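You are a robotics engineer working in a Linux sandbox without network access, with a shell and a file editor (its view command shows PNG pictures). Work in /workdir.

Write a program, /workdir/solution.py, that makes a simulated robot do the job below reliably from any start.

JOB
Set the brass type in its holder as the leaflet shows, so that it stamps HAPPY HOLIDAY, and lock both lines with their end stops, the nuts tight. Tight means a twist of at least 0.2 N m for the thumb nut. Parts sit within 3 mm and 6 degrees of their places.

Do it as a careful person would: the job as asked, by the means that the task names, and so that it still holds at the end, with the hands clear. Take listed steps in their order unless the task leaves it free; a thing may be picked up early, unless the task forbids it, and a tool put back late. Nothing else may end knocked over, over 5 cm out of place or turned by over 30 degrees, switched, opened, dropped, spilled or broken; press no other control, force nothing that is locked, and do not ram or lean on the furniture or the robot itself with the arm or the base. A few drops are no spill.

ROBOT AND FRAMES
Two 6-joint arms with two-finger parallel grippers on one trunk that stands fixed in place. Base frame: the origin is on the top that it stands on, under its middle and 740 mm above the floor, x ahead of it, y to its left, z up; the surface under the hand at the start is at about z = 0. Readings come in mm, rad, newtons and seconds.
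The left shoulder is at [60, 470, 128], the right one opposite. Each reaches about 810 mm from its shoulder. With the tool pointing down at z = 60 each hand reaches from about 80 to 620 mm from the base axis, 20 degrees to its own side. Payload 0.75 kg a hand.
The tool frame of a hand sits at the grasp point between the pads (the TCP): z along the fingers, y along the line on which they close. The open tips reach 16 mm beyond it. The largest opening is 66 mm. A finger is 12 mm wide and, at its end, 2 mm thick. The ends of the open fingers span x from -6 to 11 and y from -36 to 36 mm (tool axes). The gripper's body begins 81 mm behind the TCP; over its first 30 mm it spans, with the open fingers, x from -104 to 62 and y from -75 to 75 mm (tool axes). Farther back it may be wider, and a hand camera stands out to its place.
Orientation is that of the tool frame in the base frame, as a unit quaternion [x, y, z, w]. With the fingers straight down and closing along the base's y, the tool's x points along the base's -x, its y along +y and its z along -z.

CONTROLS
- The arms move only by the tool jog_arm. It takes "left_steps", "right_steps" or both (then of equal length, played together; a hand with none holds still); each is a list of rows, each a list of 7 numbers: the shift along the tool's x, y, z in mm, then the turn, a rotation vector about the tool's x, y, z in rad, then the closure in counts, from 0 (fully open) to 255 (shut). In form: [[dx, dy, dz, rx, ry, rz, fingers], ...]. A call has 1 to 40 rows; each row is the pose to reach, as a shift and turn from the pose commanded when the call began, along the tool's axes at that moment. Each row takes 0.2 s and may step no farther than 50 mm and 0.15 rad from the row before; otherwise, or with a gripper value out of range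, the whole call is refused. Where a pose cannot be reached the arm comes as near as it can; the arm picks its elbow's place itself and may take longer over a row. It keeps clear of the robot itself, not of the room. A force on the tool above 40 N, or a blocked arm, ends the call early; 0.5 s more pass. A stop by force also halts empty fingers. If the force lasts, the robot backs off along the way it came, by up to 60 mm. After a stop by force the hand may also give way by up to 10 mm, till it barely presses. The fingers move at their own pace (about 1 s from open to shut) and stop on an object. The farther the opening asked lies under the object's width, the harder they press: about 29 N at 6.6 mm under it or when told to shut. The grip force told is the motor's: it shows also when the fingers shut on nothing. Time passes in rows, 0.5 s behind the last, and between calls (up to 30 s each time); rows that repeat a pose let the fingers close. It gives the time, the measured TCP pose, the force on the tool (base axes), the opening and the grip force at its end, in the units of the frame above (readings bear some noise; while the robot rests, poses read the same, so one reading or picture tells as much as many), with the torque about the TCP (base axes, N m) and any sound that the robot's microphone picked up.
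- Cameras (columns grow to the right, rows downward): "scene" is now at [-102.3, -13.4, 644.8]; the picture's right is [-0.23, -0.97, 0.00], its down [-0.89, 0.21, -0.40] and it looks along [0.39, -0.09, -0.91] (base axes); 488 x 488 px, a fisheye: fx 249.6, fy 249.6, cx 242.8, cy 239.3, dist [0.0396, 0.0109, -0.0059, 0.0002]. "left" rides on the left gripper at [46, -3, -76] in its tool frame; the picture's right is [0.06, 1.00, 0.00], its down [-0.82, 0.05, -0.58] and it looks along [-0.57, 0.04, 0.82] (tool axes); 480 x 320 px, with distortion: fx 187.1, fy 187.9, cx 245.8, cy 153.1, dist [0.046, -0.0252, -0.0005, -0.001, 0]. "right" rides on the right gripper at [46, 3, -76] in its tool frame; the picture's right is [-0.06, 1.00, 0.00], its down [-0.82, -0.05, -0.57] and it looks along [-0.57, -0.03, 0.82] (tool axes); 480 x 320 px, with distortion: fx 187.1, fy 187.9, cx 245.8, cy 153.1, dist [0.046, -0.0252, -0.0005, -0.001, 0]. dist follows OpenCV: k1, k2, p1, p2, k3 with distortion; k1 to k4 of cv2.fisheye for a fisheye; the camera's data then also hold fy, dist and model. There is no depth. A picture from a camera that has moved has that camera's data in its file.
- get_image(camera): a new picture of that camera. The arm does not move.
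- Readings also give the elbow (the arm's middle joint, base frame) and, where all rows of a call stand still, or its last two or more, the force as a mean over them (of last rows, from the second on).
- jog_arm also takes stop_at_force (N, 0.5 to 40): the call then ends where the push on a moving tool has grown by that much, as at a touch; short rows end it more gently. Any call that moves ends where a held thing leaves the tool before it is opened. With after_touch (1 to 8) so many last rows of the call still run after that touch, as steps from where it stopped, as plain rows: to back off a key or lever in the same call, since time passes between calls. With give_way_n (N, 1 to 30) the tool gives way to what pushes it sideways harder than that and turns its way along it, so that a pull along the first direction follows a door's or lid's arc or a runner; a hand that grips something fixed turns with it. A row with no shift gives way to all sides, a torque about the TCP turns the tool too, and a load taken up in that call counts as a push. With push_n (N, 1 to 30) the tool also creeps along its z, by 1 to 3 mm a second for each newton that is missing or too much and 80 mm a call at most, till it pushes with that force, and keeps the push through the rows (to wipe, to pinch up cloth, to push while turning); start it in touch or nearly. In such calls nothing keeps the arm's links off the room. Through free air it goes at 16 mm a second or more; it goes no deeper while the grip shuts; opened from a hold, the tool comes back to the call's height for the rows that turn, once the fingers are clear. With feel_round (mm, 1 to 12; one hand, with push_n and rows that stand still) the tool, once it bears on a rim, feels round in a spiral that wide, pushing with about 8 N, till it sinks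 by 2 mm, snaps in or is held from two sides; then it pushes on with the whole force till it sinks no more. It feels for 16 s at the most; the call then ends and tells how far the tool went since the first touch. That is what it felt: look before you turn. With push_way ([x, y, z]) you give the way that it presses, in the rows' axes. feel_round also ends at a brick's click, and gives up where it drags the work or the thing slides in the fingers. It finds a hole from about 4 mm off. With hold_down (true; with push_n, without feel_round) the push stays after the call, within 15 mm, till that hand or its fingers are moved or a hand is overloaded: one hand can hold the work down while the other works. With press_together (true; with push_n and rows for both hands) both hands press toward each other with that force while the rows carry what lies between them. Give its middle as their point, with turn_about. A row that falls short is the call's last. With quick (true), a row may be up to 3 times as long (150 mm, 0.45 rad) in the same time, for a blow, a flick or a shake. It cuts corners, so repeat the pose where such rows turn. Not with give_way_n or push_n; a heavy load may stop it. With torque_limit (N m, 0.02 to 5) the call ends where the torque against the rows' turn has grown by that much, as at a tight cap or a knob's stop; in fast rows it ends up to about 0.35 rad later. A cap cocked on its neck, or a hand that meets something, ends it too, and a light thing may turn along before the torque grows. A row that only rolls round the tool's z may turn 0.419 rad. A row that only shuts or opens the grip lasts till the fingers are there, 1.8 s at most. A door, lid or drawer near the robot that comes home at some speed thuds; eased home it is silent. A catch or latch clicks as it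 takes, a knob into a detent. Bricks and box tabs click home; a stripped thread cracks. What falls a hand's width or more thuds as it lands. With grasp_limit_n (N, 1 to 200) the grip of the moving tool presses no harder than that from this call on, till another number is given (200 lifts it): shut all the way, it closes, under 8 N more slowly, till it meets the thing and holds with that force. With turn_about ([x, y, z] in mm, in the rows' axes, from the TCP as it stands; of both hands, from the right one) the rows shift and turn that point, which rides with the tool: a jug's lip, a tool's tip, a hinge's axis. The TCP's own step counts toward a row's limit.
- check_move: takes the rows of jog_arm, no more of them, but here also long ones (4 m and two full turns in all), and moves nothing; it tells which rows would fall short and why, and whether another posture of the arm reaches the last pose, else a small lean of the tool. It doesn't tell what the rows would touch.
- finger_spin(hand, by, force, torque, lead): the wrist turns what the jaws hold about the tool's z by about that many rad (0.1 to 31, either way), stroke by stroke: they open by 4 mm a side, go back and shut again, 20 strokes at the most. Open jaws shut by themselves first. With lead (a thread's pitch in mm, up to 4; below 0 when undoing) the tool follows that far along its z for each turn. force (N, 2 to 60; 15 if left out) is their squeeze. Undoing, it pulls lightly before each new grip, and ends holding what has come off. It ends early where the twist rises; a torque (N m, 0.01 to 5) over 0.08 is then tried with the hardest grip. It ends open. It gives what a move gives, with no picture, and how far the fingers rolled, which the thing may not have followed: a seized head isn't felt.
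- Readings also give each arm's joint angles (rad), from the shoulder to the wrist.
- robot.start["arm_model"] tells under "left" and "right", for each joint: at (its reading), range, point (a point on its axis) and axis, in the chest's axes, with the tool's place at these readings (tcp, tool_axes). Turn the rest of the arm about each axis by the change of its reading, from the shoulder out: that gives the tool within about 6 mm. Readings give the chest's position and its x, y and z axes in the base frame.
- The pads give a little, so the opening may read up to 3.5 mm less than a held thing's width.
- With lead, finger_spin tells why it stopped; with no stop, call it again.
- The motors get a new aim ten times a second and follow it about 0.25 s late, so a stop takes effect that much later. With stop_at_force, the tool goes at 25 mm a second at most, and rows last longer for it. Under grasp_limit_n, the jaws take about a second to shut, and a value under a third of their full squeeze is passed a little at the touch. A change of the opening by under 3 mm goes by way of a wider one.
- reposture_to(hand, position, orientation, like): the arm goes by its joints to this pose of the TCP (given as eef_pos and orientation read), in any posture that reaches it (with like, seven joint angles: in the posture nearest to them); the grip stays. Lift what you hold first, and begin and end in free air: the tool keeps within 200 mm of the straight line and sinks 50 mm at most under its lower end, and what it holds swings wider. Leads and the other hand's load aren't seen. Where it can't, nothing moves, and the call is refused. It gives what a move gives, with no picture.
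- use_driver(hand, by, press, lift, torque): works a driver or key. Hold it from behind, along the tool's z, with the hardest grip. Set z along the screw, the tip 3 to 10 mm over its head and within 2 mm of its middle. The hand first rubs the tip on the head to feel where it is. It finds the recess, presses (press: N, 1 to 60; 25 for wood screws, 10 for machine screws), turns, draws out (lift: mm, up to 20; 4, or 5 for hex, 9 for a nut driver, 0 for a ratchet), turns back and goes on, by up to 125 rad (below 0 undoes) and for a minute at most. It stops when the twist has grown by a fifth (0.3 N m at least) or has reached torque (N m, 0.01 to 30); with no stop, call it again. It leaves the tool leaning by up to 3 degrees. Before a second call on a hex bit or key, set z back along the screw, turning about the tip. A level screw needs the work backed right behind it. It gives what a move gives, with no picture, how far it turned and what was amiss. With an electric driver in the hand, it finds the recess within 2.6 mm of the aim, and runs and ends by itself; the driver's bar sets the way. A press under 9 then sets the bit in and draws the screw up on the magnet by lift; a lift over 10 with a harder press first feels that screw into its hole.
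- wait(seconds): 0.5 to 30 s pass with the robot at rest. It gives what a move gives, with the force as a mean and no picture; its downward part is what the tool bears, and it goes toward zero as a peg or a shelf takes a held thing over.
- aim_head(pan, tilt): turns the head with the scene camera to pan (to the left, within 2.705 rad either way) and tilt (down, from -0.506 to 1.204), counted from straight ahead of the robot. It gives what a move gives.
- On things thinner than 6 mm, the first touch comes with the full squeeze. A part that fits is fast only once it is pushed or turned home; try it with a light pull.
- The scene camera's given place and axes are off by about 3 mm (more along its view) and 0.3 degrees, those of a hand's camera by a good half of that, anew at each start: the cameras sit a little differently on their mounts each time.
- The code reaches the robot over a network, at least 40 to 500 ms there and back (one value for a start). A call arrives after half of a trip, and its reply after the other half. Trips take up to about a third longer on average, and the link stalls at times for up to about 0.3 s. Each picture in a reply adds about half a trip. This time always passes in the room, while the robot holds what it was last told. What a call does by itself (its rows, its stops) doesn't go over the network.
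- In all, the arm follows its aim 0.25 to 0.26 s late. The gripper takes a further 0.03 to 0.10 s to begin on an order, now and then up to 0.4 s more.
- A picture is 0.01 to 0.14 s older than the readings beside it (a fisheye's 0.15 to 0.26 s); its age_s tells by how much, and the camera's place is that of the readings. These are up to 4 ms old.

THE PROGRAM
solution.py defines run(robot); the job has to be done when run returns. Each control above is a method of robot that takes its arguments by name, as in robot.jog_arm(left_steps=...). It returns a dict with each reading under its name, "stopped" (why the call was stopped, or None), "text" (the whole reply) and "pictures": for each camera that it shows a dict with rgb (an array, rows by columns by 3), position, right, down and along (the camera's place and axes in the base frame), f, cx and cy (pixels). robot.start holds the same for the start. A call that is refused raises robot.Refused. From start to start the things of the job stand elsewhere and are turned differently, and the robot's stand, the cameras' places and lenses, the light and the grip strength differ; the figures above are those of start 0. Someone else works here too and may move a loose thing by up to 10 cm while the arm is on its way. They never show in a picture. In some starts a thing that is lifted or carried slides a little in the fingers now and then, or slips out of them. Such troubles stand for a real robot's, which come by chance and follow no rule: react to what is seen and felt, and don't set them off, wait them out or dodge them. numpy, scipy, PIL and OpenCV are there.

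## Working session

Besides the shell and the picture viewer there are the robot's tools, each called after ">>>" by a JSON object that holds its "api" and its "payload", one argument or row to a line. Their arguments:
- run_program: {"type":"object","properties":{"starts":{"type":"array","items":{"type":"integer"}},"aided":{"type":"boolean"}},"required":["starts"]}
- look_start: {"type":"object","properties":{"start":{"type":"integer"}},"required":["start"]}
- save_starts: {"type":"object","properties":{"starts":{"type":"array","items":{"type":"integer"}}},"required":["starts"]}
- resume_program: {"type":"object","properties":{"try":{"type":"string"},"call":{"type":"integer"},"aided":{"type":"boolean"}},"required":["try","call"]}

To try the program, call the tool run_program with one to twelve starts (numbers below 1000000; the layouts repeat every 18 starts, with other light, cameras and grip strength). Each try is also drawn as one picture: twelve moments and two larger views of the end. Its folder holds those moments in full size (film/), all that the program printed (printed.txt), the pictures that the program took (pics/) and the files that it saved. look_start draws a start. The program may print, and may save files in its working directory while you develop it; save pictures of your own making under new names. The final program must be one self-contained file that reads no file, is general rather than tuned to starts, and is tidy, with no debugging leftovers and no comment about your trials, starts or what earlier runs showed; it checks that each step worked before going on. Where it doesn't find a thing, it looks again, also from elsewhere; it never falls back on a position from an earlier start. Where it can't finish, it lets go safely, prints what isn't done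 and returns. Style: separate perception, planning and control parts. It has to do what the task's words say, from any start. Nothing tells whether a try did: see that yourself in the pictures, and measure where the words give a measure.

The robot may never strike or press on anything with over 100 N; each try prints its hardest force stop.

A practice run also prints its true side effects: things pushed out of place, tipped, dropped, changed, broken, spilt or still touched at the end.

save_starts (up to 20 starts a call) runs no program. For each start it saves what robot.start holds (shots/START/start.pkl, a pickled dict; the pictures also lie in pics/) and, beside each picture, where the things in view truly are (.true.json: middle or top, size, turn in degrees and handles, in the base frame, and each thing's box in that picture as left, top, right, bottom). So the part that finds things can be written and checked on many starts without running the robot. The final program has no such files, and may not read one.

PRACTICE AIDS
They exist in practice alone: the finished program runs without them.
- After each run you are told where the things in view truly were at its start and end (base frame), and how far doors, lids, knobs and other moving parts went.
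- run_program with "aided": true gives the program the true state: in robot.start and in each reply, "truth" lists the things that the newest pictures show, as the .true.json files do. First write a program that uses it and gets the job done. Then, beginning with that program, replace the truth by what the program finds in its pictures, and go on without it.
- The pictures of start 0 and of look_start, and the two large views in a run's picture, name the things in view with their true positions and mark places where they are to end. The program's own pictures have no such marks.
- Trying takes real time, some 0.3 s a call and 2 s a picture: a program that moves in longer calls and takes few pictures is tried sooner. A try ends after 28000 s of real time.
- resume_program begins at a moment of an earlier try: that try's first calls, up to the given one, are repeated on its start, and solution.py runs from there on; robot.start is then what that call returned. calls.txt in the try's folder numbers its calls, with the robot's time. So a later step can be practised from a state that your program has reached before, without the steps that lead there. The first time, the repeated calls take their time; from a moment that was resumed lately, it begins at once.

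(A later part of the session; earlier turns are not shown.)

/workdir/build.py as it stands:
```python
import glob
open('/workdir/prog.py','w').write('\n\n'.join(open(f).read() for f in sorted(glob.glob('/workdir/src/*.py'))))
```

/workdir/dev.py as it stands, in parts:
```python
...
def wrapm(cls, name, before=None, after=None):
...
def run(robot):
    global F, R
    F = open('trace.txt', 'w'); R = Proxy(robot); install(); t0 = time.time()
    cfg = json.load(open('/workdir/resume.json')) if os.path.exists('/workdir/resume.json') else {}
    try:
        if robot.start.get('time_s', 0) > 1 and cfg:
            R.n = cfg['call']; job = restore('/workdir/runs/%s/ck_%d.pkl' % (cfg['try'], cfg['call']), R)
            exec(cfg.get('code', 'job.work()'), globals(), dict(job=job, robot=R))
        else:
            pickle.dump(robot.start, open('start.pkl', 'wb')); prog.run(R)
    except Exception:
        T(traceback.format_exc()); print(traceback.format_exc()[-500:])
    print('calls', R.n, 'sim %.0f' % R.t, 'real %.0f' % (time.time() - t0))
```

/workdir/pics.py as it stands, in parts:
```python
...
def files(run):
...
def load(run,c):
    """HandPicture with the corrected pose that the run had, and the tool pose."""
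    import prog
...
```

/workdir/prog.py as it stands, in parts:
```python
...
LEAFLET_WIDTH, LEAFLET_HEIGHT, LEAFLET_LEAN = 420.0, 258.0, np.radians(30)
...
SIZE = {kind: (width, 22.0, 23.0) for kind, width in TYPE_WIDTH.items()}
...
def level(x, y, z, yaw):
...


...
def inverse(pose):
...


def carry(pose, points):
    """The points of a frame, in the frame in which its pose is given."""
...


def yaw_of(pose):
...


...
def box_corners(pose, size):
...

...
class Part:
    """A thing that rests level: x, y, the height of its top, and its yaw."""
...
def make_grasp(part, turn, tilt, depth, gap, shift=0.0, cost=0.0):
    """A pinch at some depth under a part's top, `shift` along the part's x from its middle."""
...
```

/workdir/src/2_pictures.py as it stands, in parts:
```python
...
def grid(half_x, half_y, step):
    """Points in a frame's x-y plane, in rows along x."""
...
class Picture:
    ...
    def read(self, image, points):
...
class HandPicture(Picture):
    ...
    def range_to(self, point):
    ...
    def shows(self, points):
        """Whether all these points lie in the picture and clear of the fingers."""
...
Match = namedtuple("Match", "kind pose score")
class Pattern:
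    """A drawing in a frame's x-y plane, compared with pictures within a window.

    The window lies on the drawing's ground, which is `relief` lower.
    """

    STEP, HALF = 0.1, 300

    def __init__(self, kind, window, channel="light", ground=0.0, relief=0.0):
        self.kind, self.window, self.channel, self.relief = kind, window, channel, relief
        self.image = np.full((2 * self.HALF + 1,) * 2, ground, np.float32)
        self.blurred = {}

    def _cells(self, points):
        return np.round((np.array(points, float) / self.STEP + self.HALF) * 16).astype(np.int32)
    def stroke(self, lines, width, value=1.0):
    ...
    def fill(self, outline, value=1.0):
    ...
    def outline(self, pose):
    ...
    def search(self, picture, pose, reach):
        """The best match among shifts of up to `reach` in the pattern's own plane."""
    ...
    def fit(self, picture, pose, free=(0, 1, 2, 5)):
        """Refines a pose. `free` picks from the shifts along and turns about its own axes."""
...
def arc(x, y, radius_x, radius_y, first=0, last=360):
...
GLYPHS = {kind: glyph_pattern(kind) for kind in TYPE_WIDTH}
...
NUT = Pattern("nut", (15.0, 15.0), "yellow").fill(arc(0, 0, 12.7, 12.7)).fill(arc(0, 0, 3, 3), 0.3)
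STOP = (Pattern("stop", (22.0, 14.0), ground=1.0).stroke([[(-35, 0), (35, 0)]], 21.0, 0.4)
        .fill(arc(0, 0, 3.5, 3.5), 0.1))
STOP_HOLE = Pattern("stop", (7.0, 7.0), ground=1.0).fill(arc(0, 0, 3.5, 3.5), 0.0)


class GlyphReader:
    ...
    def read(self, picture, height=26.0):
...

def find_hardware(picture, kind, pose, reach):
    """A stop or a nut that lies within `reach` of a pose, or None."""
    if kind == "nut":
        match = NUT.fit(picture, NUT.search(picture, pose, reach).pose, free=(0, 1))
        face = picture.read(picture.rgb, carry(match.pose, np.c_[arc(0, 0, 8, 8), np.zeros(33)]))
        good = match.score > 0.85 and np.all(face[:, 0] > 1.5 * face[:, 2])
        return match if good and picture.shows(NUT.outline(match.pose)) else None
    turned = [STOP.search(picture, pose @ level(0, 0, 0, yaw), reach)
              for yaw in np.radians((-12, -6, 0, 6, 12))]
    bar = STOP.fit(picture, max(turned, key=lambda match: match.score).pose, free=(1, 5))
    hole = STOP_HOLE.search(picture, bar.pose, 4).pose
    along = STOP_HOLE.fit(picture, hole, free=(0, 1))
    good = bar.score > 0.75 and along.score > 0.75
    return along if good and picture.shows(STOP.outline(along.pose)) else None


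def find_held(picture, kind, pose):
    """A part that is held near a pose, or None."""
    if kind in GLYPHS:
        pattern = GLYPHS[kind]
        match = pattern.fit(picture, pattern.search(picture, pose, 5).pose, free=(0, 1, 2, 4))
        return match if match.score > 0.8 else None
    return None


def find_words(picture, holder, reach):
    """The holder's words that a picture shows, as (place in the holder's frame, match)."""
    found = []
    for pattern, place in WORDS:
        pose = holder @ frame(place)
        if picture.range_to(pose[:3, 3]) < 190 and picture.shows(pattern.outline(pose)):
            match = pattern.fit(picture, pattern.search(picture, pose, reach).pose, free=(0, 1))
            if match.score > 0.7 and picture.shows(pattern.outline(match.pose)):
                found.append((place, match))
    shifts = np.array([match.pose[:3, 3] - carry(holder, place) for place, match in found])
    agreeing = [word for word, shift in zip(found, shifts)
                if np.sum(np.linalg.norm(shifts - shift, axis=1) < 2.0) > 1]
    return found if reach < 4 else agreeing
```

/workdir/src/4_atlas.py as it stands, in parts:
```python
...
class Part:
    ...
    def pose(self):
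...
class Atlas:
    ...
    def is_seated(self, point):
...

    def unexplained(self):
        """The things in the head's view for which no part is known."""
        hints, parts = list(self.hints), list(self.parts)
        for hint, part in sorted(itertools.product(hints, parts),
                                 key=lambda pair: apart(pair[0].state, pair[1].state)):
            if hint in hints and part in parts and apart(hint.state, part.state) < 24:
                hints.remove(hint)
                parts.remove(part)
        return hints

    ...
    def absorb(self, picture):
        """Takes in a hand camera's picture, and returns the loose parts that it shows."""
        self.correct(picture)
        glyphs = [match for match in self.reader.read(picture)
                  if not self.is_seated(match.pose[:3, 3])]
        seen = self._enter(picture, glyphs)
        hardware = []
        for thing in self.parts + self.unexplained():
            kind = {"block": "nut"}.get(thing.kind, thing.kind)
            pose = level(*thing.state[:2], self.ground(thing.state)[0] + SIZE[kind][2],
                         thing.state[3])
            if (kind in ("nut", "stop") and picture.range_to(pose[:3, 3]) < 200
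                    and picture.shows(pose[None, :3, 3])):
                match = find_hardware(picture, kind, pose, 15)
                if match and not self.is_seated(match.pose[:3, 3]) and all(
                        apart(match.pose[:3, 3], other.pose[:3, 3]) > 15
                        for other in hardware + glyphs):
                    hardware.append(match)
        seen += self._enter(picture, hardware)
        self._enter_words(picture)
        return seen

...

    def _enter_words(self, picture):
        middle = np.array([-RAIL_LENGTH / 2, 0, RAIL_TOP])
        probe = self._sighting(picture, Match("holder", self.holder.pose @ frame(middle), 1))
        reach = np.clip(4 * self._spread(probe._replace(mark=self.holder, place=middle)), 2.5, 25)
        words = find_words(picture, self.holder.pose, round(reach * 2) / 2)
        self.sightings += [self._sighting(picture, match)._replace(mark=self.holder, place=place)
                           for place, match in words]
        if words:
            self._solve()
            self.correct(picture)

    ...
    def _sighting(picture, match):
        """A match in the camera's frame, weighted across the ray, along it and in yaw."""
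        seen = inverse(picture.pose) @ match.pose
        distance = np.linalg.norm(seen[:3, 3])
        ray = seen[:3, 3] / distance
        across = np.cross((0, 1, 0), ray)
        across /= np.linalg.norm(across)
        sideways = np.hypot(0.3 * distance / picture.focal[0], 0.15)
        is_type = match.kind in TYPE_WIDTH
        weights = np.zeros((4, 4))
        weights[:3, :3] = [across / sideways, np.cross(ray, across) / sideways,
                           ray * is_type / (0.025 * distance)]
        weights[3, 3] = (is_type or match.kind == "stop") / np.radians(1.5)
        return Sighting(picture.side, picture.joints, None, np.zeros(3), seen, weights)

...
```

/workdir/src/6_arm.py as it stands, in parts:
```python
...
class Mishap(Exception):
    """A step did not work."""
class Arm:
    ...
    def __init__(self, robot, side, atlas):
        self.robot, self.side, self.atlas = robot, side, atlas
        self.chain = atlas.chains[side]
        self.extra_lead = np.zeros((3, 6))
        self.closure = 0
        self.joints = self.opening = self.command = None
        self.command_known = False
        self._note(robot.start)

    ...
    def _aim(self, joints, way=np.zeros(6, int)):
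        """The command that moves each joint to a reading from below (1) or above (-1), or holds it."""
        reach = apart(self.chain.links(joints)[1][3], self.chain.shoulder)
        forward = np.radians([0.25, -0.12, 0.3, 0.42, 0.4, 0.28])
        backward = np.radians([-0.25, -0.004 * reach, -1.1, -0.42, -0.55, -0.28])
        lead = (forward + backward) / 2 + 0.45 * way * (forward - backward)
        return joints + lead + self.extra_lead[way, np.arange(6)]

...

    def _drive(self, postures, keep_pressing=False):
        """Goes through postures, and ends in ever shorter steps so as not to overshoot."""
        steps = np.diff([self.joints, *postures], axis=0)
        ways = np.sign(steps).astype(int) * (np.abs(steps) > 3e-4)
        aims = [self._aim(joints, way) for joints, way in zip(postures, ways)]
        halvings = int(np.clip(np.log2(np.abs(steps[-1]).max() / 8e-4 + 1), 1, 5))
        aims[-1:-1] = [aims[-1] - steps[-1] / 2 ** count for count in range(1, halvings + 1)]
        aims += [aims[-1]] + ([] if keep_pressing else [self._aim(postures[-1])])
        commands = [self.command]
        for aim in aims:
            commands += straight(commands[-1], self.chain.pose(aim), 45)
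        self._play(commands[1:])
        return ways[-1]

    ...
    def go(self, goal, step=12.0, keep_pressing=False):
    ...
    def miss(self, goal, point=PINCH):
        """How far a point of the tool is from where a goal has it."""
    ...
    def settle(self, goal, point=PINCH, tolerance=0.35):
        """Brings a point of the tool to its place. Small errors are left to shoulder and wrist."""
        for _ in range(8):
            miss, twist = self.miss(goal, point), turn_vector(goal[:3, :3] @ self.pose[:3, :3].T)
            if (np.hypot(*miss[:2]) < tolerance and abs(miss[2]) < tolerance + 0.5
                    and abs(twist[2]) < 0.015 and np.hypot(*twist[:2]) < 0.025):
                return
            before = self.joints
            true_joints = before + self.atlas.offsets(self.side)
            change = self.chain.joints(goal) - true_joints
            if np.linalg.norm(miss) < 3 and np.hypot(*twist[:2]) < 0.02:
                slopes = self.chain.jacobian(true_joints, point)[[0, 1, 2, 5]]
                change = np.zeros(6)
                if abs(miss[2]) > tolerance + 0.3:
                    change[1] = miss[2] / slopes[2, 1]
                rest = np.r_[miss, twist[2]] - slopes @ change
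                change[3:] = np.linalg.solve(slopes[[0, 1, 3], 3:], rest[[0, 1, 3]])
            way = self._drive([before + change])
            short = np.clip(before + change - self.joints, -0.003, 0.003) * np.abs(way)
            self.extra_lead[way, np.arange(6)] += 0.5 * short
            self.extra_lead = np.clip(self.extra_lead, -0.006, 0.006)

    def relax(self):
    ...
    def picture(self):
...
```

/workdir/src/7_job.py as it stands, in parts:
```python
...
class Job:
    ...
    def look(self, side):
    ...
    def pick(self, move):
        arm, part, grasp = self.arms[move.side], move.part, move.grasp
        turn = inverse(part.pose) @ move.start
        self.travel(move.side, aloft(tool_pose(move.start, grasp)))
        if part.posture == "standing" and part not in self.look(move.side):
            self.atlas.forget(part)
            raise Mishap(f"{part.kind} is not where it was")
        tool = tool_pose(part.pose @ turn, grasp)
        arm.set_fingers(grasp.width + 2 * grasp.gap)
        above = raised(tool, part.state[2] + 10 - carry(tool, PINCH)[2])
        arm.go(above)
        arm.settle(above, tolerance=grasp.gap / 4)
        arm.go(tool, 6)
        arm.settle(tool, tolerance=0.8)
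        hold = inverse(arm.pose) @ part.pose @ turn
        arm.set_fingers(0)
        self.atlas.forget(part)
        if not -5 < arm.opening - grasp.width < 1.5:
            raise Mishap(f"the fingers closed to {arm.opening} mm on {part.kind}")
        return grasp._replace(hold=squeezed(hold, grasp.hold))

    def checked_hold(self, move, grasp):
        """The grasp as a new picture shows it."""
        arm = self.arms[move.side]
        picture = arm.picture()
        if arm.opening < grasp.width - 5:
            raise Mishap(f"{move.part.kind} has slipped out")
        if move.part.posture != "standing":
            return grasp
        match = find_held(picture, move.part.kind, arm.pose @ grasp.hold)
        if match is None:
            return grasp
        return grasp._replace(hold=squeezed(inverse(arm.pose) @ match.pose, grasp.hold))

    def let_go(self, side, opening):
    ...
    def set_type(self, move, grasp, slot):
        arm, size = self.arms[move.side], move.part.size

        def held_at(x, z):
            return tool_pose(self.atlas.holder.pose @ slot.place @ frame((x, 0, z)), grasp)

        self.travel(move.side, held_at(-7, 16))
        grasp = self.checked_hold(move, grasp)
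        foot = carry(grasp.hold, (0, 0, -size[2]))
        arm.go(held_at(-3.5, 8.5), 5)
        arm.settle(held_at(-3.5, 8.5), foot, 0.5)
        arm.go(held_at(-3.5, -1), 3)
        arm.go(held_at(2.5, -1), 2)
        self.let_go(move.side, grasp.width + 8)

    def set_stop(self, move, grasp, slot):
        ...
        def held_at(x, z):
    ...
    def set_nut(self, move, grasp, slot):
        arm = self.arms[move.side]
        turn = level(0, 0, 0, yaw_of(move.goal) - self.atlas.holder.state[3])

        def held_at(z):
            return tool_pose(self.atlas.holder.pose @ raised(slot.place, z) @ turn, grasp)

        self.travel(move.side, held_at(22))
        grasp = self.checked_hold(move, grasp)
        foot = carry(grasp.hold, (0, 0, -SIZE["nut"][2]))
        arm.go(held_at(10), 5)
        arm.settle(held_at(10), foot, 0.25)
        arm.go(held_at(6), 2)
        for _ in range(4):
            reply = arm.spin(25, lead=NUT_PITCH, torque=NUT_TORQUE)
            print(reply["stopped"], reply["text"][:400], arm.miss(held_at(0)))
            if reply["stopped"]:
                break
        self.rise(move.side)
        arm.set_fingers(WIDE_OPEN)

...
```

```bash
cd /workdir; python3 - <<'E'
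def sub(p,*pairs):
    p='/workdir/'+p; s=open(p).read()
    for a,b in zip(pairs[::2],pairs[1::2]):
        assert s.count(a)==1,(p,a,s.count(a)); s=s.replace(a,b)
    open(p,'w').write(s)
open('/workdir/ed.py','w').write('''def sub(p,*pairs):
    p='/workdir/'+p; s=open(p).read()
    for a,b in zip(pairs[::2],pairs[1::2]):
        assert s.count(a)==1,(p,a,s.count(a)); s=s.replace(a,b)
    open(p,'w').write(s)
def between(p,first,last,new):
    """Replaces from the start of `first` up to the start of `last`."""
    p='/workdir/'+p; s=open(p).read(); assert s.count(first)==1,(first,s.count(first)); i=s.index(first); j=s.index(last,i+1) if last else len(s)
    open(p,'w').write(s[:i]+new+s[j:])
''')
from ed import *
sub('src/6_arm.py',"        self.extra_lead = np.zeros((3, 6))\n","",
"return joints + lead + self.extra_lead[way, np.arange(6)]","return joints + lead",
"def _drive(self, postures, keep_pressing=False):","def _drive(self, postures, keep_pressing=False, extra_lead=np.zeros((3, 6))):",
"aims = [self._aim(joints, way) for joints, way in zip(postures, ways)]","aims = [self._aim(joints, way) + extra_lead[way, np.arange(6)]\n                for joints, way in zip(postures, ways)]",
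"        for _ in range(8):\n","        extra_lead = np.zeros((3, 6))\n        for _ in range(6):\n",
'''            way = self._drive([before + change])
            short = np.clip(before + change - self.joints, -0.003, 0.003) * np.abs(way)
            self.extra_lead[way, np.arange(6)] += 0.5 * short
            self.extra_lead = np.clip(self.extra_lead, -0.006, 0.006)
''','''            way = self._drive([before + change], extra_lead=extra_lead)
            short = np.clip(before + change - self.joints, -0.004, 0.004) * np.abs(way)
            extra_lead[way, np.arange(6)] += 0.6 * short
        if np.linalg.norm(self.miss(goal, point)) > tolerance + 2:
            raise Mishap(f"something is in the {self.side} hand's way")
''')
between('src/2_pictures.py','def find_held(','def find_words(','''def find_held(picture, kind, pose):
    """A part that is held near a pose, or None. Type may also have sunk or tipped."""
    if kind in GLYPHS:
        pattern = GLYPHS[kind]
        shifted = pattern.fit(picture, pattern.search(picture, pose, 6).pose, free=(0, 1))
        slid = shifted
        for _ in range(2):
            slid = pattern.fit(picture, slid.pose, free=(0, 1, 2, 4))
        change = inverse(shifted.pose) @ slid.pose
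        match = slid if abs(change[2, 3]) > 3.5 or abs(change[0, 2]) > 0.1 else shifted
        return match if match.score > 0.85 else None
    return None


def find_set(picture, kind, pose):
    """A piece of type that stands near a pose in the holder, or None."""
    pattern = GLYPHS[kind]
    match = pattern.fit(picture, pattern.search(picture, pose, 5).pose, free=(0, 1, 5))
    return match if match.score > 0.85 else None


''')
sub('src/4_atlas.py','''                  if not self.is_seated(match.pose[:3, 3])]
''','''                  if not self.is_seated(match.pose[:3, 3]) and not self.is_printed(match.pose)]
''','''    def unexplained(self):''','''    def is_printed(self, pose):
        """Whether something seen is only a picture in the leaflet."""
        x, y, _ = carry(inverse(self.leaflet), pose[:3, 3])
        return x > 5 and abs(y) < LEAFLET_WIDTH / 2 + 5

    def unexplained(self):''',
'''        self._enter_words(picture)
''','''        self.absorb_words(picture)
''',"def _enter_words(self","def absorb_words(self",
"weights[3, 3] = (is_type or match.kind == \"stop\") / np.radians(1.5)","weights[3, 3] = (is_type or match.kind == \"stop\") / np.radians(5 if match.kind == \"O\" else 1.5)")
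sub('src/7_job.py','''        picture = arm.picture()
        if arm.opening''','''        picture = arm.picture()
        self.atlas.absorb_words(picture)
        if arm.opening''',
'''        arm.go(held_at(-3.5, -1), 3)
        arm.go(held_at(2.5, -1), 2)
        self.let_go(move.side, grasp.width + 8)
''','''        arm.go(held_at(-3.5, -2.5), 3)
        _, y, z = carry(inverse(held_at(0, 0) @ grasp.hold), carry(arm.pose, grasp.hold[:3, 3]))
        if z > 3.5:
            raise Mishap(f"{slot.kind} does not go into the channel")
        arm.go(held_at(5, z + 0.3), 2)
        self.let_go(move.side, grasp.width + 8)
        match = find_set(arm.picture(), slot.kind, self.atlas.holder.pose @ slot.place)
''',
"            self.look(move.side)\n            return","            if slot.kind not in GLYPHS:\n                self.look(move.side)\n            return",
"            if reply[\"stopped\"]:\n                break\n","            if reply[\"stopped\"] or \"twist\" in reply[\"text\"]:\n                break\n",
'''            print(reply["stopped"], reply["text"][:400], arm.miss(held_at(0)))
''','''            print(arm.miss(held_at(0)), arm.opening)
''')
E
cat >> hooks.py <<'E'
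wrapm(prog, 'find_set', after=lambda m, c, pic, kind, pose, *a: T('  set', kind, None if m is None else ('%.2f' % m.score, (inverse(pose) @ m.pose)[:3, 3], d((inverse(pose) @ m.pose)[:3, :3])[2].round(1))))
START = int(os.getcwd().split('start')[-1])
_plan = json.load(open('/workdir/plan.json')).get(str(START))
if _plan: wrapm(Job, 'work', before=lambda job: exec(_plan, globals(), dict(job=job)))
E
echo '{"3":"job.filled=14"}' > plan.json; python3 build.py; python3 -c "import dev"
cat > tr.sh <<'E'
#!/bin/bash
# tr.sh run [from-call] [to-call] [exclude-regex]
awk -v a=${2:-0} -v b=${3:-99999} '{n=substr($1,2)+0; if ($1 ~ /^\[/) k=(n>=a&&n<=b); if (k) print}' /workdir/runs/$1/trace.txt | grep -Ev "${4:-picture|  seen|~~|\^\^}" | sed -E 's/array//g; s/ +/ /g; s/\[ /[/g; s/ \]/]/g; s/miss\(holder axes\)/miss/' | cut -c1-${W:-190}
E
chmod +x tr.sh
```

```text
(no output)
```

>>> {"api": "run_program", "payload": {
  "starts": [5,3],
  "aided": true
}}

```text
start 5: the program ran to its end; ended at 399 s after 107 calls; force stops 0; side effects: ft star2 is still touched; picture: runs/010_start5/film.png
truly, at the start (base frame, mm): brass star type middle [378.0, -48.0, 12.0], turned 47.0 degrees; brass type letter h middle [378.0, 397.0, 17.0], turned 146.0 degrees; brass type letter a middle [272.0, -20.0, 17.0], turned -91.0 degrees; brass type letter p middle [349.0, 591.0, 12.0], turned -15.0 degrees; brass type letter p middle [119.0, 175.0, 12.0], turned 171.0 degrees; brass type letter y middle [270.0, -116.0, 17.0], turned -91.0 degrees; brass star type middle [117.0, 280.0, 12.0], turned -46.0 degrees; brass type letter h middle [310.0, 499.0, 17.0], turned -91.0 degrees; brass type letter o middle [415.0, 5.0, 12.0], turned -49.0 degrees; brass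 type letter l middle [296.0, 357.0, 17.0], turned 90.0 degrees; brass type letter i middle [223.0, -226.0, 12.0], turned 76.0 degrees; brass type letter d middle [234.0, 257.0, 12.0], turned -129.0 degrees; brass type letter a middle [328.0, -21.0, 17.0], turned -91.0 degrees; brass type letter y middle [326.0, -117.0, 17.0], turned -91.0 degrees; end stop middle [207.0, 132.0, 5.0], turned 16.0 degrees; end stop middle [180.0, -1.0, 5.0], turned 98.0 degrees
truly, at the end (base frame, mm): brass star type middle [378.0, -48.0, 12.0], turned 47.0 degrees; brass type letter h middle [378.0, 397.0, 17.0], turned 146.0 degrees; brass type letter a middle [272.0, -20.0, 17.0], turned -91.0 degrees; brass type letter p middle [349.0, 591.0, 12.0], turned -15.0 degrees; brass type letter p middle [119.0, 175.0, 12.0], turned 171.0 degrees; brass type letter y middle [270.0, -116.0, 17.0], turned -91.0 degrees; brass star type middle [347.0, 78.0, 30.0], turned -91.0 degrees; brass type letter h middle [310.0, 499.0, 17.0], turned -91.0 degrees; brass type letter o middle [415.0, 5.0, 12.0], turned -49.0 degrees; brass type letter l middle [296.0, 357.0, 17.0], turned 90.0 degrees; brass type letter i middle [223.0, -226.0, 12.0], turned 76.0 degrees; brass type letter d middle [234.0, 257.0, 12.0], turned -129.0 degrees; brass type letter a middle [328.0, -21.0, 17.0], turned -91.0 degrees; brass type letter y middle [326.0, -117.0, 17.0], turned -91.0 degrees; end stop middle [207.0, 132.0, 5.0], turned 16.0 degrees; end stop middle [180.0, -1.0, 5.0], turned 98.0 degrees
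^^^^^^^^^^^^^^^^^^^^^^^^
  File "/workdir/dev.py", line 27, in g
    r = f(*a, **k)
  File "/workdir/prog.py", line 1585, in fill
    {"stop": self.set_stop, "nut": self.set_nut}.get(slot.kind, self.set_type)(
    ~~~~~~~~~~~~~~~~~~~~~~~~~~~~~~~~~~~~~~~~~~~~~~~~~~~~~~~~~~~~~~~~~~~~~~~~~~^
        move, grasp, slot)
        ^^^^^^^^^^^^^^^^^^
  File "/workdir/prog.py", line 1532, in set_type
    raise Mishap(f"{slot.kind} does not go into the channel")
prog.Mishap: * does not go into the channel

calls 107 sim 399 real 407

start 3: the program ran to its end; ended at 377 s after 102 calls; force stops 0; side effects: none; picture: runs/010_start3/film.png
truly, at the start (base frame, mm): brass star type middle [459.0, 19.0, 12.0], turned -2.0 degrees; brass type letter h middle [399.0, 212.0, 12.0], turned 74.0 degrees; brass type letter a middle [94.0, -18.0, 12.0], turned -5.0 degrees; brass type letter p middle [198.0, 261.0, 12.0], turned -17.0 degrees; brass type letter p middle [449.0, 371.0, 12.0], turned 69.0 degrees; brass type letter y middle [203.0, -38.0, 12.0], turned 25.0 degrees; brass star type middle [393.0, 542.0, 12.0], turned -87.0 degrees; brass type letter h middle [277.0, 412.0, 17.0], turned -91.0 degrees; brass type letter o middle [319.0, -302.0, 12.0], turned -149.0 degrees; brass type letter l middle [411.0, 86.0, 12.0], turned -72.0 degrees; brass type letter i middle [198.0, -174.0, 12.0], turned 56.0 degrees; brass type letter d middle [471.0, 247.0, 12.0], turned 93.0 degrees; brass type letter a middle [348.0, -93.0, 17.0], turned -90.0 degrees; brass type letter y middle [348.0, -189.0, 17.0], turned -90.0 degrees; end stop middle [182.0, 66.0, 5.0], turned -161.0 degrees; end stop middle [215.0, 10.0, 5.0], turned -171.0 degrees
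truly, at the end (base frame, mm): brass star type middle [459.0, 19.0, 12.0], turned -2.0 degrees; brass type letter h middle [399.0, 212.0, 12.0], turned 74.0 degrees; brass type letter a middle [94.0, -18.0, 12.0], turned -5.0 degrees; brass type letter p middle [198.0, 261.0, 12.0], turned -17.0 degrees; brass type letter p middle [449.0, 371.0, 12.0], turned 69.0 degrees; brass type letter y middle [203.0, -38.0, 12.0], turned 25.0 degrees; brass star type middle [393.0, 542.0, 12.0], turned -87.0 degrees; brass type letter h middle [277.0, 412.0, 17.0], turned -91.0 degrees; brass type letter o middle [319.0, -302.0, 12.0], turned -149.0 degrees; brass type letter l middle [411.0, 86.0, 12.0], turned -72.0 degrees; brass type letter i middle [198.0, -174.0, 12.0], turned 56.0 degrees; brass type letter d middle [471.0, 247.0, 12.0], turned 93.0 degrees; brass type letter a middle [348.0, -93.0, 17.0], turned -90.0 degrees; brass type letter y middle [348.0, -189.0, 17.0], turned -90.0 degrees; end stop middle [182.0, 66.0, 5.0], turned -161.0 degrees; end stop middle [346.0, 169.0, 17.0], turned 90.0 degrees
                ~~~~~~~~^^^
  File "/workdir/prog.py", line 1611, in run
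    job.work()
    ~~~~~~~~^^
  File "/workdir/dev.py", line 27, in g
    r = f(*a, **k)
  File "/workdir/prog.py", line 1602, in work
    self.fill(self.slots[self.filled])
    ~~~~~~~~~^^^^^^^^^^^^^^^^^^^^^^^^^
  File "/workdir/dev.py", line 27, in g
    r = f(*a, **k)
  File "/workdir/prog.py", line 1580, in fill
    raise Mishap(f"no way to bring {slot.kind} to its place")
prog.Mishap: no way to bring stop to its place

calls 102 sim 376 real 391
```

```bash
cd /workdir; sed -i 's/print(traceback.format_exc()\[-500:\])/print(traceback.format_exc().strip().split(chr(10))[-1][:200])/' dev.py; ./tr.sh 010_start5 70 200 "picture|~~|\^\^|File|^  " | tail -14;  ./tr.sh 010_start3 50 200 "picture|~~|\^\^|File|^  "
```

```text
[94 366s] seen *P parts 20 unexpl 2 words 12 off [1.08 -0.1 0.24 -2.02 0.46 -1.41] [1.45 0.47 -1.36] holder [320.26 73.44] -89.81
[96 372s] go z 45.1 miss [0.64 0.28 -0.32] [0.15 -0.04 -0.06] F [-0.1, 4.2, -1.7] op 36.0
[96 372s] settle [0.29 -0.64 -0.32] -> [0.29 -0.64 -0.32] [0.15 -0.04 -0.06] n 0
[97 375s] go z 26.6 miss [0.92 0.65 0.3] [0.06 0.07 0.34] F [0.5, -1.1, -0.8] op 36.0
[99 378s] settle [0.66 -0.92 0.3] -> [-0.09 -0.43 0.52] [0.1 0.22 0.31] n 2
[100 380s] held opening 21.0 hold-plan [-0.28 0. -0.52] [0. 0.22 0.]
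[102 387s] in hand ('0.99', ([-1.5 , -0.52, 2.32]), ([-0. , 11.13, -0.]))
[103 390s] go z 44.6 miss [1.7 -0.25 2.01] [-0.16 -0.12 -0.2] F [-1.4, 1.1, -1.5] op 21.0
[106 396s] settle [-0.21 -1.73 2.] -> [0.44 -0.17 0.47] [0.37 -0.36 -0.03] n 3
[107 399s] go z 33.6 miss [-0.61 -2.11 -9.65] [0.73 0.61 -0.25] F [-4.6, 5.8, 8.9] op 21.0
[107 399s] MISHAP * does not go into the channel
[107 399s] Traceback (most recent call last):
prog.Mishap: * does not go into the channel

[50 213s] seen H* parts 12 unexpl 8 words 12 off [-0.86 0.24 -0.03 1.56 1.73 -5.89] [-0.62 0.19 2.74] holder [318.55 23.57] -89.59
[54 233s] seen L* parts 13 unexpl 7 words 13 off [0.85 0.05 -0.09 -0.95 1.94 0.45] [-1.68 0.45 0.46] holder [317.8 23.89] -89.57
[56 237s] seen Y parts 13 unexpl 7 words 13 off [0.82 0.05 -0.05 -0.95 1.98 0.45] [-1.72 0.36 0.42] holder [317.37 24.09] -89.57
[61 258s] seen parts 13 unexpl 7 words 12 off [-0.73 0.2 0.02 1.52 1.69 -5.8] [-0.82 0.19 2.99] holder [317.37 24.09] -89.57
[66 281s] seen AY parts 14 unexpl 6 words 13 off [0.85 0.07 -0.1 -0.99 1.98 0.42] [-1.77 0.4 0.49] holder [317.62 23.94] -89.51
[71 303s] seen Y(nut) parts 15 unexpl 5 words 12 off [-0.48 0.01 0.4 1.4 1.64 -5.15] [-1.2 -0.13 2.49] holder [314.22 23.52] -89.90
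[75 319s] seen * parts 16 unexpl 4 words 13 off [0.5 0.12 -0.02 -1.02 2.14 0.5] [-1.71 0.31 -0.11] holder [314. 23.45] -89.93
[77 322s] seen HP parts 17 unexpl 3 words 13 off [0.55 0.18 -0.12 -1.04 2.14 0.46] [-1.61 0.31 -0.07] holder [314.67 23.15] -89.85
[79 327s] seen P parts 18 unexpl 2 words 13 off [0.55 0.18 -0.12 -1.04 2.13 0.46] [-1.61 0.31 -0.05] holder [314.67 23.15] -89.85
[81 330s] seen (nut) parts 19 unexpl 1 words 13 off [0.55 0.18 -0.12 -1.04 2.13 0.46] [-1.61 0.31 -0.05] holder [314.67 23.15] -89.85
[81 330s] === checkpoint 14 stop
[81 330s] pick left stop standing [210.1 9.9 10.] yaw 10 tilt 0 gap 7 cost 0.0 final
[83 335s] seen Y(stop) parts 19 unexpl 1 words 13 off [0.52 0.18 -0.12 -1.03 2.14 0.45] [-1.51 0.34 -0.07] holder [314.48 23.09] -89.86
[85 341s] go z 32.1 miss [1.23 -0.3 1.57] [-0.19 -0.11 -0.09] F [-1.0, 2.1, 0.0] op 35.0
[85 341s] settle [-0.29 -1.23 1.57] -> [-0.29 -1.23 1.57] [-0.19 -0.11 -0.09] n 0
[86 344s] go z 18.1 miss [0.47 0.25 1.99] [-0.13 -0.11 0.15] F [-0.9, 1.7, -2.3] op 35.0
[89 349s] settle [0.25 -0.47 1.99] -> [0.04 0.39 0.31] [0.11 -0.09 0.11] n 3
[90 350s] held opening 21.1 hold-plan [-0.09 0. -0.31] [0. -0.1 0.]
[92 358s] in hand None
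[93 361s] go z 49.7 miss [1.6 0.97 0.75] [-0.3 -0.16 0.26] F [-4.1, 3.9, -3.2] op 21.1
[95 364s] settle [0.99 -1.63 0.76] -> [-0.02 -0.05 0.53] [0.04 0.14 -0.05] n 2
[96 366s] go z 41.7 miss [0.49 0.55 2.79] [-0.04 -0.17 -0.11] F [-1.9, 2.6, -4.6] op 21.1
[97 369s] go z 27.7 miss [-0.32 -0.78 -1.76] [-0.05 0.18 0.02] F [3.1, -2.8, 4.6] op 21.1
[102 376s] seen parts 18 unexpl 1 words 15 off [0.51 0.18 -0.13 -1.01 2.14 0.41] [-1.56 0.33 0.01] holder [314.58 23.02] -89.81
[102 376s] === checkpoint 15 stop
[102 376s] MISHAP no way to bring stop to its place
[102 376s] Traceback (most recent call last):
prog.Mishap: no way to bring stop to its place
```

```bash
cd /workdir; python3 - <<'E'
import pics,cv2,numpy as np
ims=[]
for r,c in (('010_start5',102),('010_start3',92),('010_start3',102),('010_start3',83),('010_start3',56),('010_start3',61)):
    im=cv2.imread(pics.files(r)[c])
    if (r,c) in (('010_start5',102),): im=cv2.resize(im[80:180,175:325],(600,400),interpolation=cv2.INTER_CUBIC)
    elif c==92: im=cv2.resize(im[20:220,100:400],(600,400),interpolation=cv2.INTER_CUBIC)
    else: im=cv2.resize(im,(600,400),interpolation=cv2.INTER_CUBIC)
    ims.append((255*(im/255.)**.75).astype(np.uint8))
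cv2.imwrite('v/a.png',np.vstack([np.hstack(ims[:3]),np.hstack(ims[3:])]))
E
./tr.sh 010_start3 0 50 "picture" | cut -c1-80
```

```text
[11 36s] seen HPD parts 3 unexpl 17 words 0 off [0. 0.1 0.09 -0.17 0.74 0.01] [-
[14 46s] seen H parts 3 unexpl 17 words 0 off [0.01 0.04 0.06 -1.31 0.21 0.04] [
[17 63s] seen HDP parts 3 unexpl 17 words 0 off [0.01 0.03 -0.14 -1.07 1.97 0.11
[20 74s] seen EDH parts 4 unexpl 16 words 0 off [0.01 0.08 -0.21 -0.94 1.93 0.58
[22 78s] seen * parts 5 unexpl 15 words 4 off [0.43 0.22 -0.34 -0.91 2.04 0.62] 
[25 89s] seen parts 5 unexpl 15 words 8 off [0.41 0.27 -0.44 -0.9 2.05 0.6] [-1.
[28 107s] seen parts 5 unexpl 15 words 12 off [0.41 0.32 -0.49 -0.9 2.12 0.57] [
[32 132s] seen NYA parts 8 unexpl 12 words 0 off [-0.01 0.8 0.57 1.21 0.95 -0.02
[35 143s] seen INAY parts 9 unexpl 11 words 0 off [-0.02 0.88 0.4 1.43 0.56 -1.6
[38 160s] seen AYN parts 9 unexpl 11 words 0 off [-0.03 0.29 0.13 1.6 1.73 -3.51
[41 172s] seen ON parts 10 unexpl 10 words 0 off [-0.03 0.25 0.1 1.66 1.64 -4.13
[43 178s] seen * parts 10 unexpl 10 words 4 off [-0.83 0. 0.42 1.52 1.57 -5.64] 
[46 190s] seen Y(stop) parts 12 unexpl 8 words 8 off [-0.86 0.25 0.04 1.55 1.67 
[50 213s] seen H* parts 12 unexpl 8 words 12 off [-0.86 0.24 -0.03 1.56 1.73 -5.
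```

View /workdir/v/a.png

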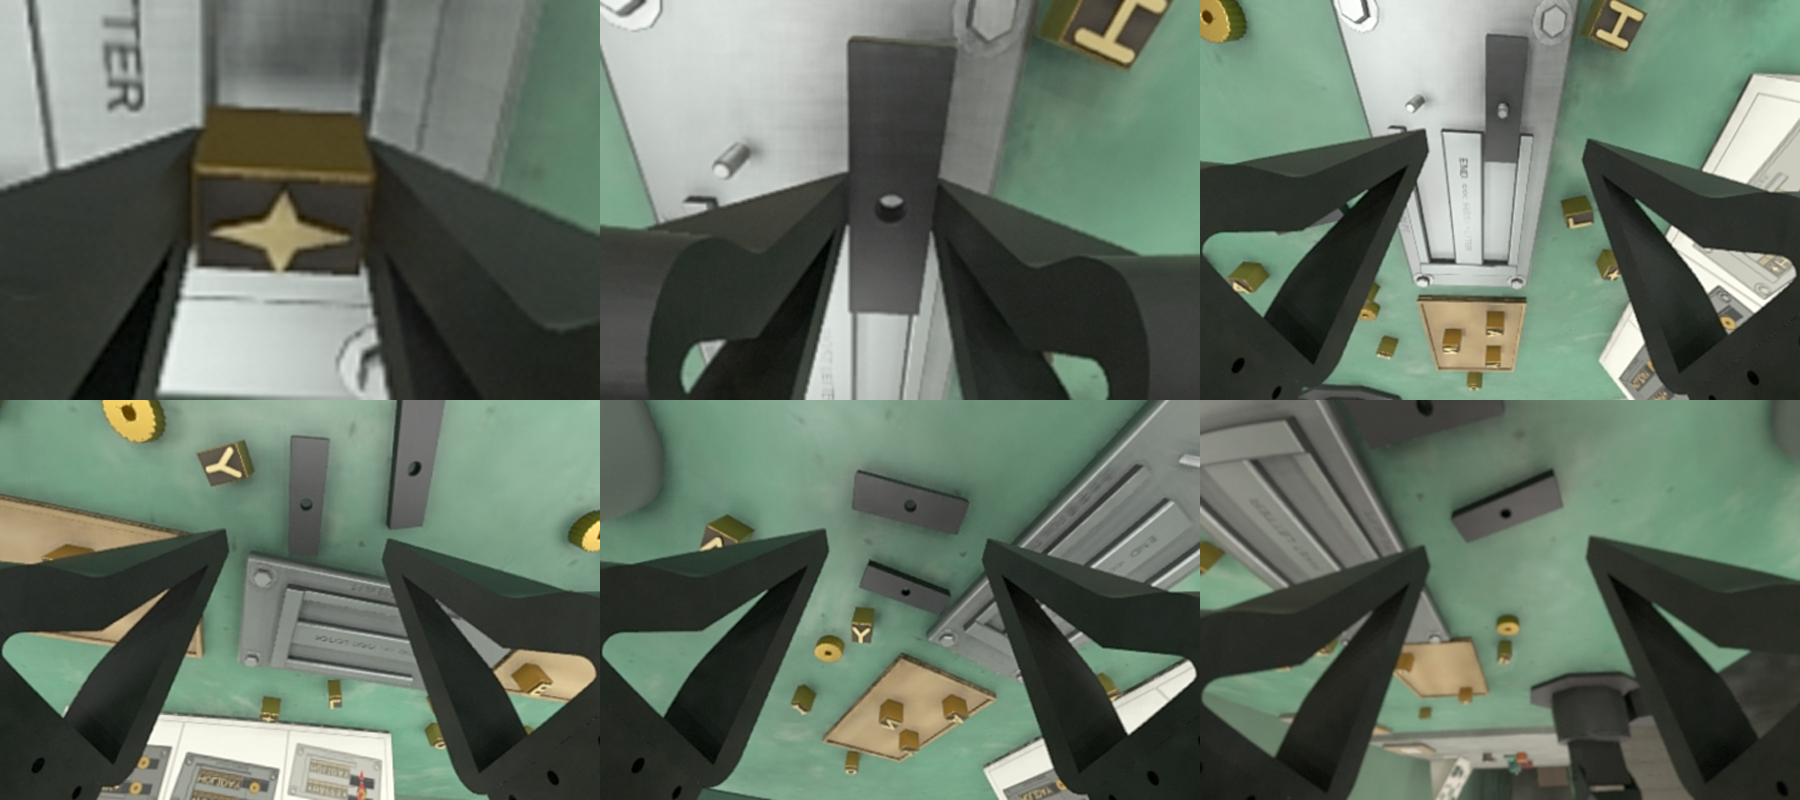

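```bash
cd /workdir; python3 - <<'E'
from ed import *
sub('src/2_pictures.py','''STOP = (Pattern("stop", (22.0, 14.0), ground=1.0).stroke([[(-35, 0), (35, 0)]], 21.0, 0.4)
        .fill(arc(0, 0, 3.5, 3.5), 0.1))
STOP_HOLE = Pattern("stop", (7.0, 7.0), ground=1.0).fill(arc(0, 0, 3.5, 3.5), 0.0)
''','''STOP = Pattern("stop", (41.0, 17.0), ground=1.0).fill(
    [(-35, -11.5), (35, -11.5), (35, 11.5), (-35, 11.5)], 0.0)
''',"STEP, HALF = 0.1, 300","STEP, HALF = 0.1, 420")
between('src/2_pictures.py','def find_hardware(','def find_held(','''def outline_offset(picture, pose, size, axis, sign, stretch, reach):
    """How far outside a dark box's side, along a stretch of it, the picture turns light."""
    eye = carry(inverse(pose), picture.pose[:3, 3])
    offsets = np.arange(-reach, reach + 0.1, 0.2)
    points = np.zeros((len(offsets), 15, 3))
    points[..., axis] = sign * (size[axis] / 2 + offsets[:, None])
    points[..., 1 - axis] = np.linspace(*stretch, 15)
    points[..., 2] = -size[2] * (sign * eye[axis] > size[axis] / 2)
    profile = np.median(picture.read(picture.channel["light"], carry(pose, points)), 1)
    face = np.median(picture.read(picture.channel["light"], carry(pose, grid(25, 5, 2.5))))
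    rise = cv2.GaussianBlur(np.gradient(np.maximum(profile, face)), (1, 0), 1.5, sigmaY=1.5).ravel()
    steep = np.maximum(rise - 0.6 * rise.max(), 0) * (np.abs(offsets - offsets[rise.argmax()]) < 1.5)
    return steep @ offsets / steep.sum() if rise.max() > 0.012 * face else np.nan


def fit_stop(picture, pose, reach=4.0):
    """A stop's pose from its outline, or None."""
    size = SIZE["stop"]
    for reach in (reach, 2.5, 2.0):
        ends = [outline_offset(picture, pose, size, 0, sign, (-6, 6), reach) for sign in (1, -1)]
        sides = np.array([[outline_offset(picture, pose, size, 1, sign, (x - 6, x + 6), reach)
                           for sign in (1, -1)] for x in (25, -25)])
        if np.isnan([*ends, *sides.ravel()]).any():
            return None
        front, rear = (sides[:, 0] - sides[:, 1]) / 2
        pose = pose @ level((ends[0] - ends[1]) / 2, (front + rear) / 2, 0, (front - rear) / 50)
    too_large = [sum(ends), *sides.sum(1)]
    print("   stop", np.round(too_large, 2), np.round([ends[0] - ends[1], front, rear], 2))
    if np.all(np.abs(too_large) < (5, 2, 2)) and picture.shows(box_corners(pose, (70, 21, 0))):
        return Match("stop", pose, 1.0)
    return None


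def find_hardware(picture, kind, pose, reach):
    """A stop or a nut that lies within `reach` of a pose, or None."""
    if kind == "stop":
        turned = [STOP.search(picture, pose @ level(0, 0, 0, yaw), reach)
                  for yaw in np.radians((-14, -7, 0, 7, 14))]
        best = max(turned, key=lambda match: match.score)
        return fit_stop(picture, best.pose) if best.score > 0.6 else None
    match = NUT.fit(picture, NUT.search(picture, pose, reach).pose, free=(0, 1))
    face = picture.read(picture.rgb, carry(match.pose, np.c_[arc(0, 0, 8, 8), np.zeros(33)]))
    good = match.score > 0.85 and np.all(face[:, 0] > 1.5 * face[:, 2])
    return match if good and picture.shows(NUT.outline(match.pose)) else None


''')
E
python3 build.py; cat > t22.py <<'E'
import pics,pickle,glob
from prog import *
np.set_printoptions(suppress=True,linewidth=170,precision=2)
for run,stops,nuts in (('010_start3',[(182,66,-161),(215,10,-171)],[]),('010_start5',[(207,132,16),(180,-1,98)],[]),('009_start1',[(155,201,-114),(250,-6,-126)],[])):
    for c,f in sorted(pics.files(run).items()):
        if 'scene' in f: continue
        p=pics.load(run,c)
        for x,y,a in stops:
            P=level(x,y,10,np.radians(a+4))
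            if p.range_to(P[:3,3])<220 and p.shows(box_corners(P,(70,21,0))) and p.opening>60:
                m=find_hardware(p,'stop',P,15); print(run,c,(x,y),'%.0f'%p.range_to(P[:3,3]),m and (m.pose[:2,3]-(x,y),'%.1f'%(np.degrees(yaw_of(m.pose))-a)))
p=pics.load('010_start3',92); g=make_grasp(Part('stop',[0]*4),0,0,4,7); P=p.tool@g.hold; m=fit_stop(p,P); print(m and inverse(P)@m.pose)
E
python3 t22.py
```

```text
   stop [0.68 0.77 0.75] [-0.04 -0.01  0.01]
010_start3 46 (182, 66) 198 (array([-1.81, -1.69]), '0.4')
010_start3 46 (215, 10) 183 None
010_start3 56 (182, 66) 154 None
010_start3 56 (215, 10) 183 None
010_start3 61 (182, 66) 157 None
010_start3 71 (215, 10) 209 None
010_start3 83 (215, 10) 159 None
010_start5 71 (207, 132) 200 None
010_start5 73 (207, 132) 161 None
010_start5 76 (207, 132) 161 None
   stop [0.14 0.66 0.62] [0.02 0.02 0.01]
010_start5 78 (180, -1) 162 (array([ 1.87, -1.  ]), '-0.1')
   stop [0.14 0.44 0.37] [-0.01  0.01 -0.  ]
009_start1 21 (155, 201) 176 (array([ 6.2 , -4.09]), '-4.3')
009_start1 51 (250, -6) 214 None
   stop [-0.48  0.37  0.97] [-0.01 -0.   -0.02]
009_start1 54 (250, -6) 155 (array([ 0.48, -1.65]), '-0.5')
   stop [-0.14  0.11  0.66] [ 3.26  0.   -0.  ]
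009_start1 59 (250, -6) 156 (array([ 1.6, -0.7]), '-0.5')
   stop [-0.87  0.03  0.18] [-0.01 -0.    0.  ]
[[ 1.    0.01  0.   -0.39]
 [-0.01  1.    0.   -0.09]
 [ 0.    0.    1.    0.  ]
 [ 0.    0.    0.    1.  ]]
```

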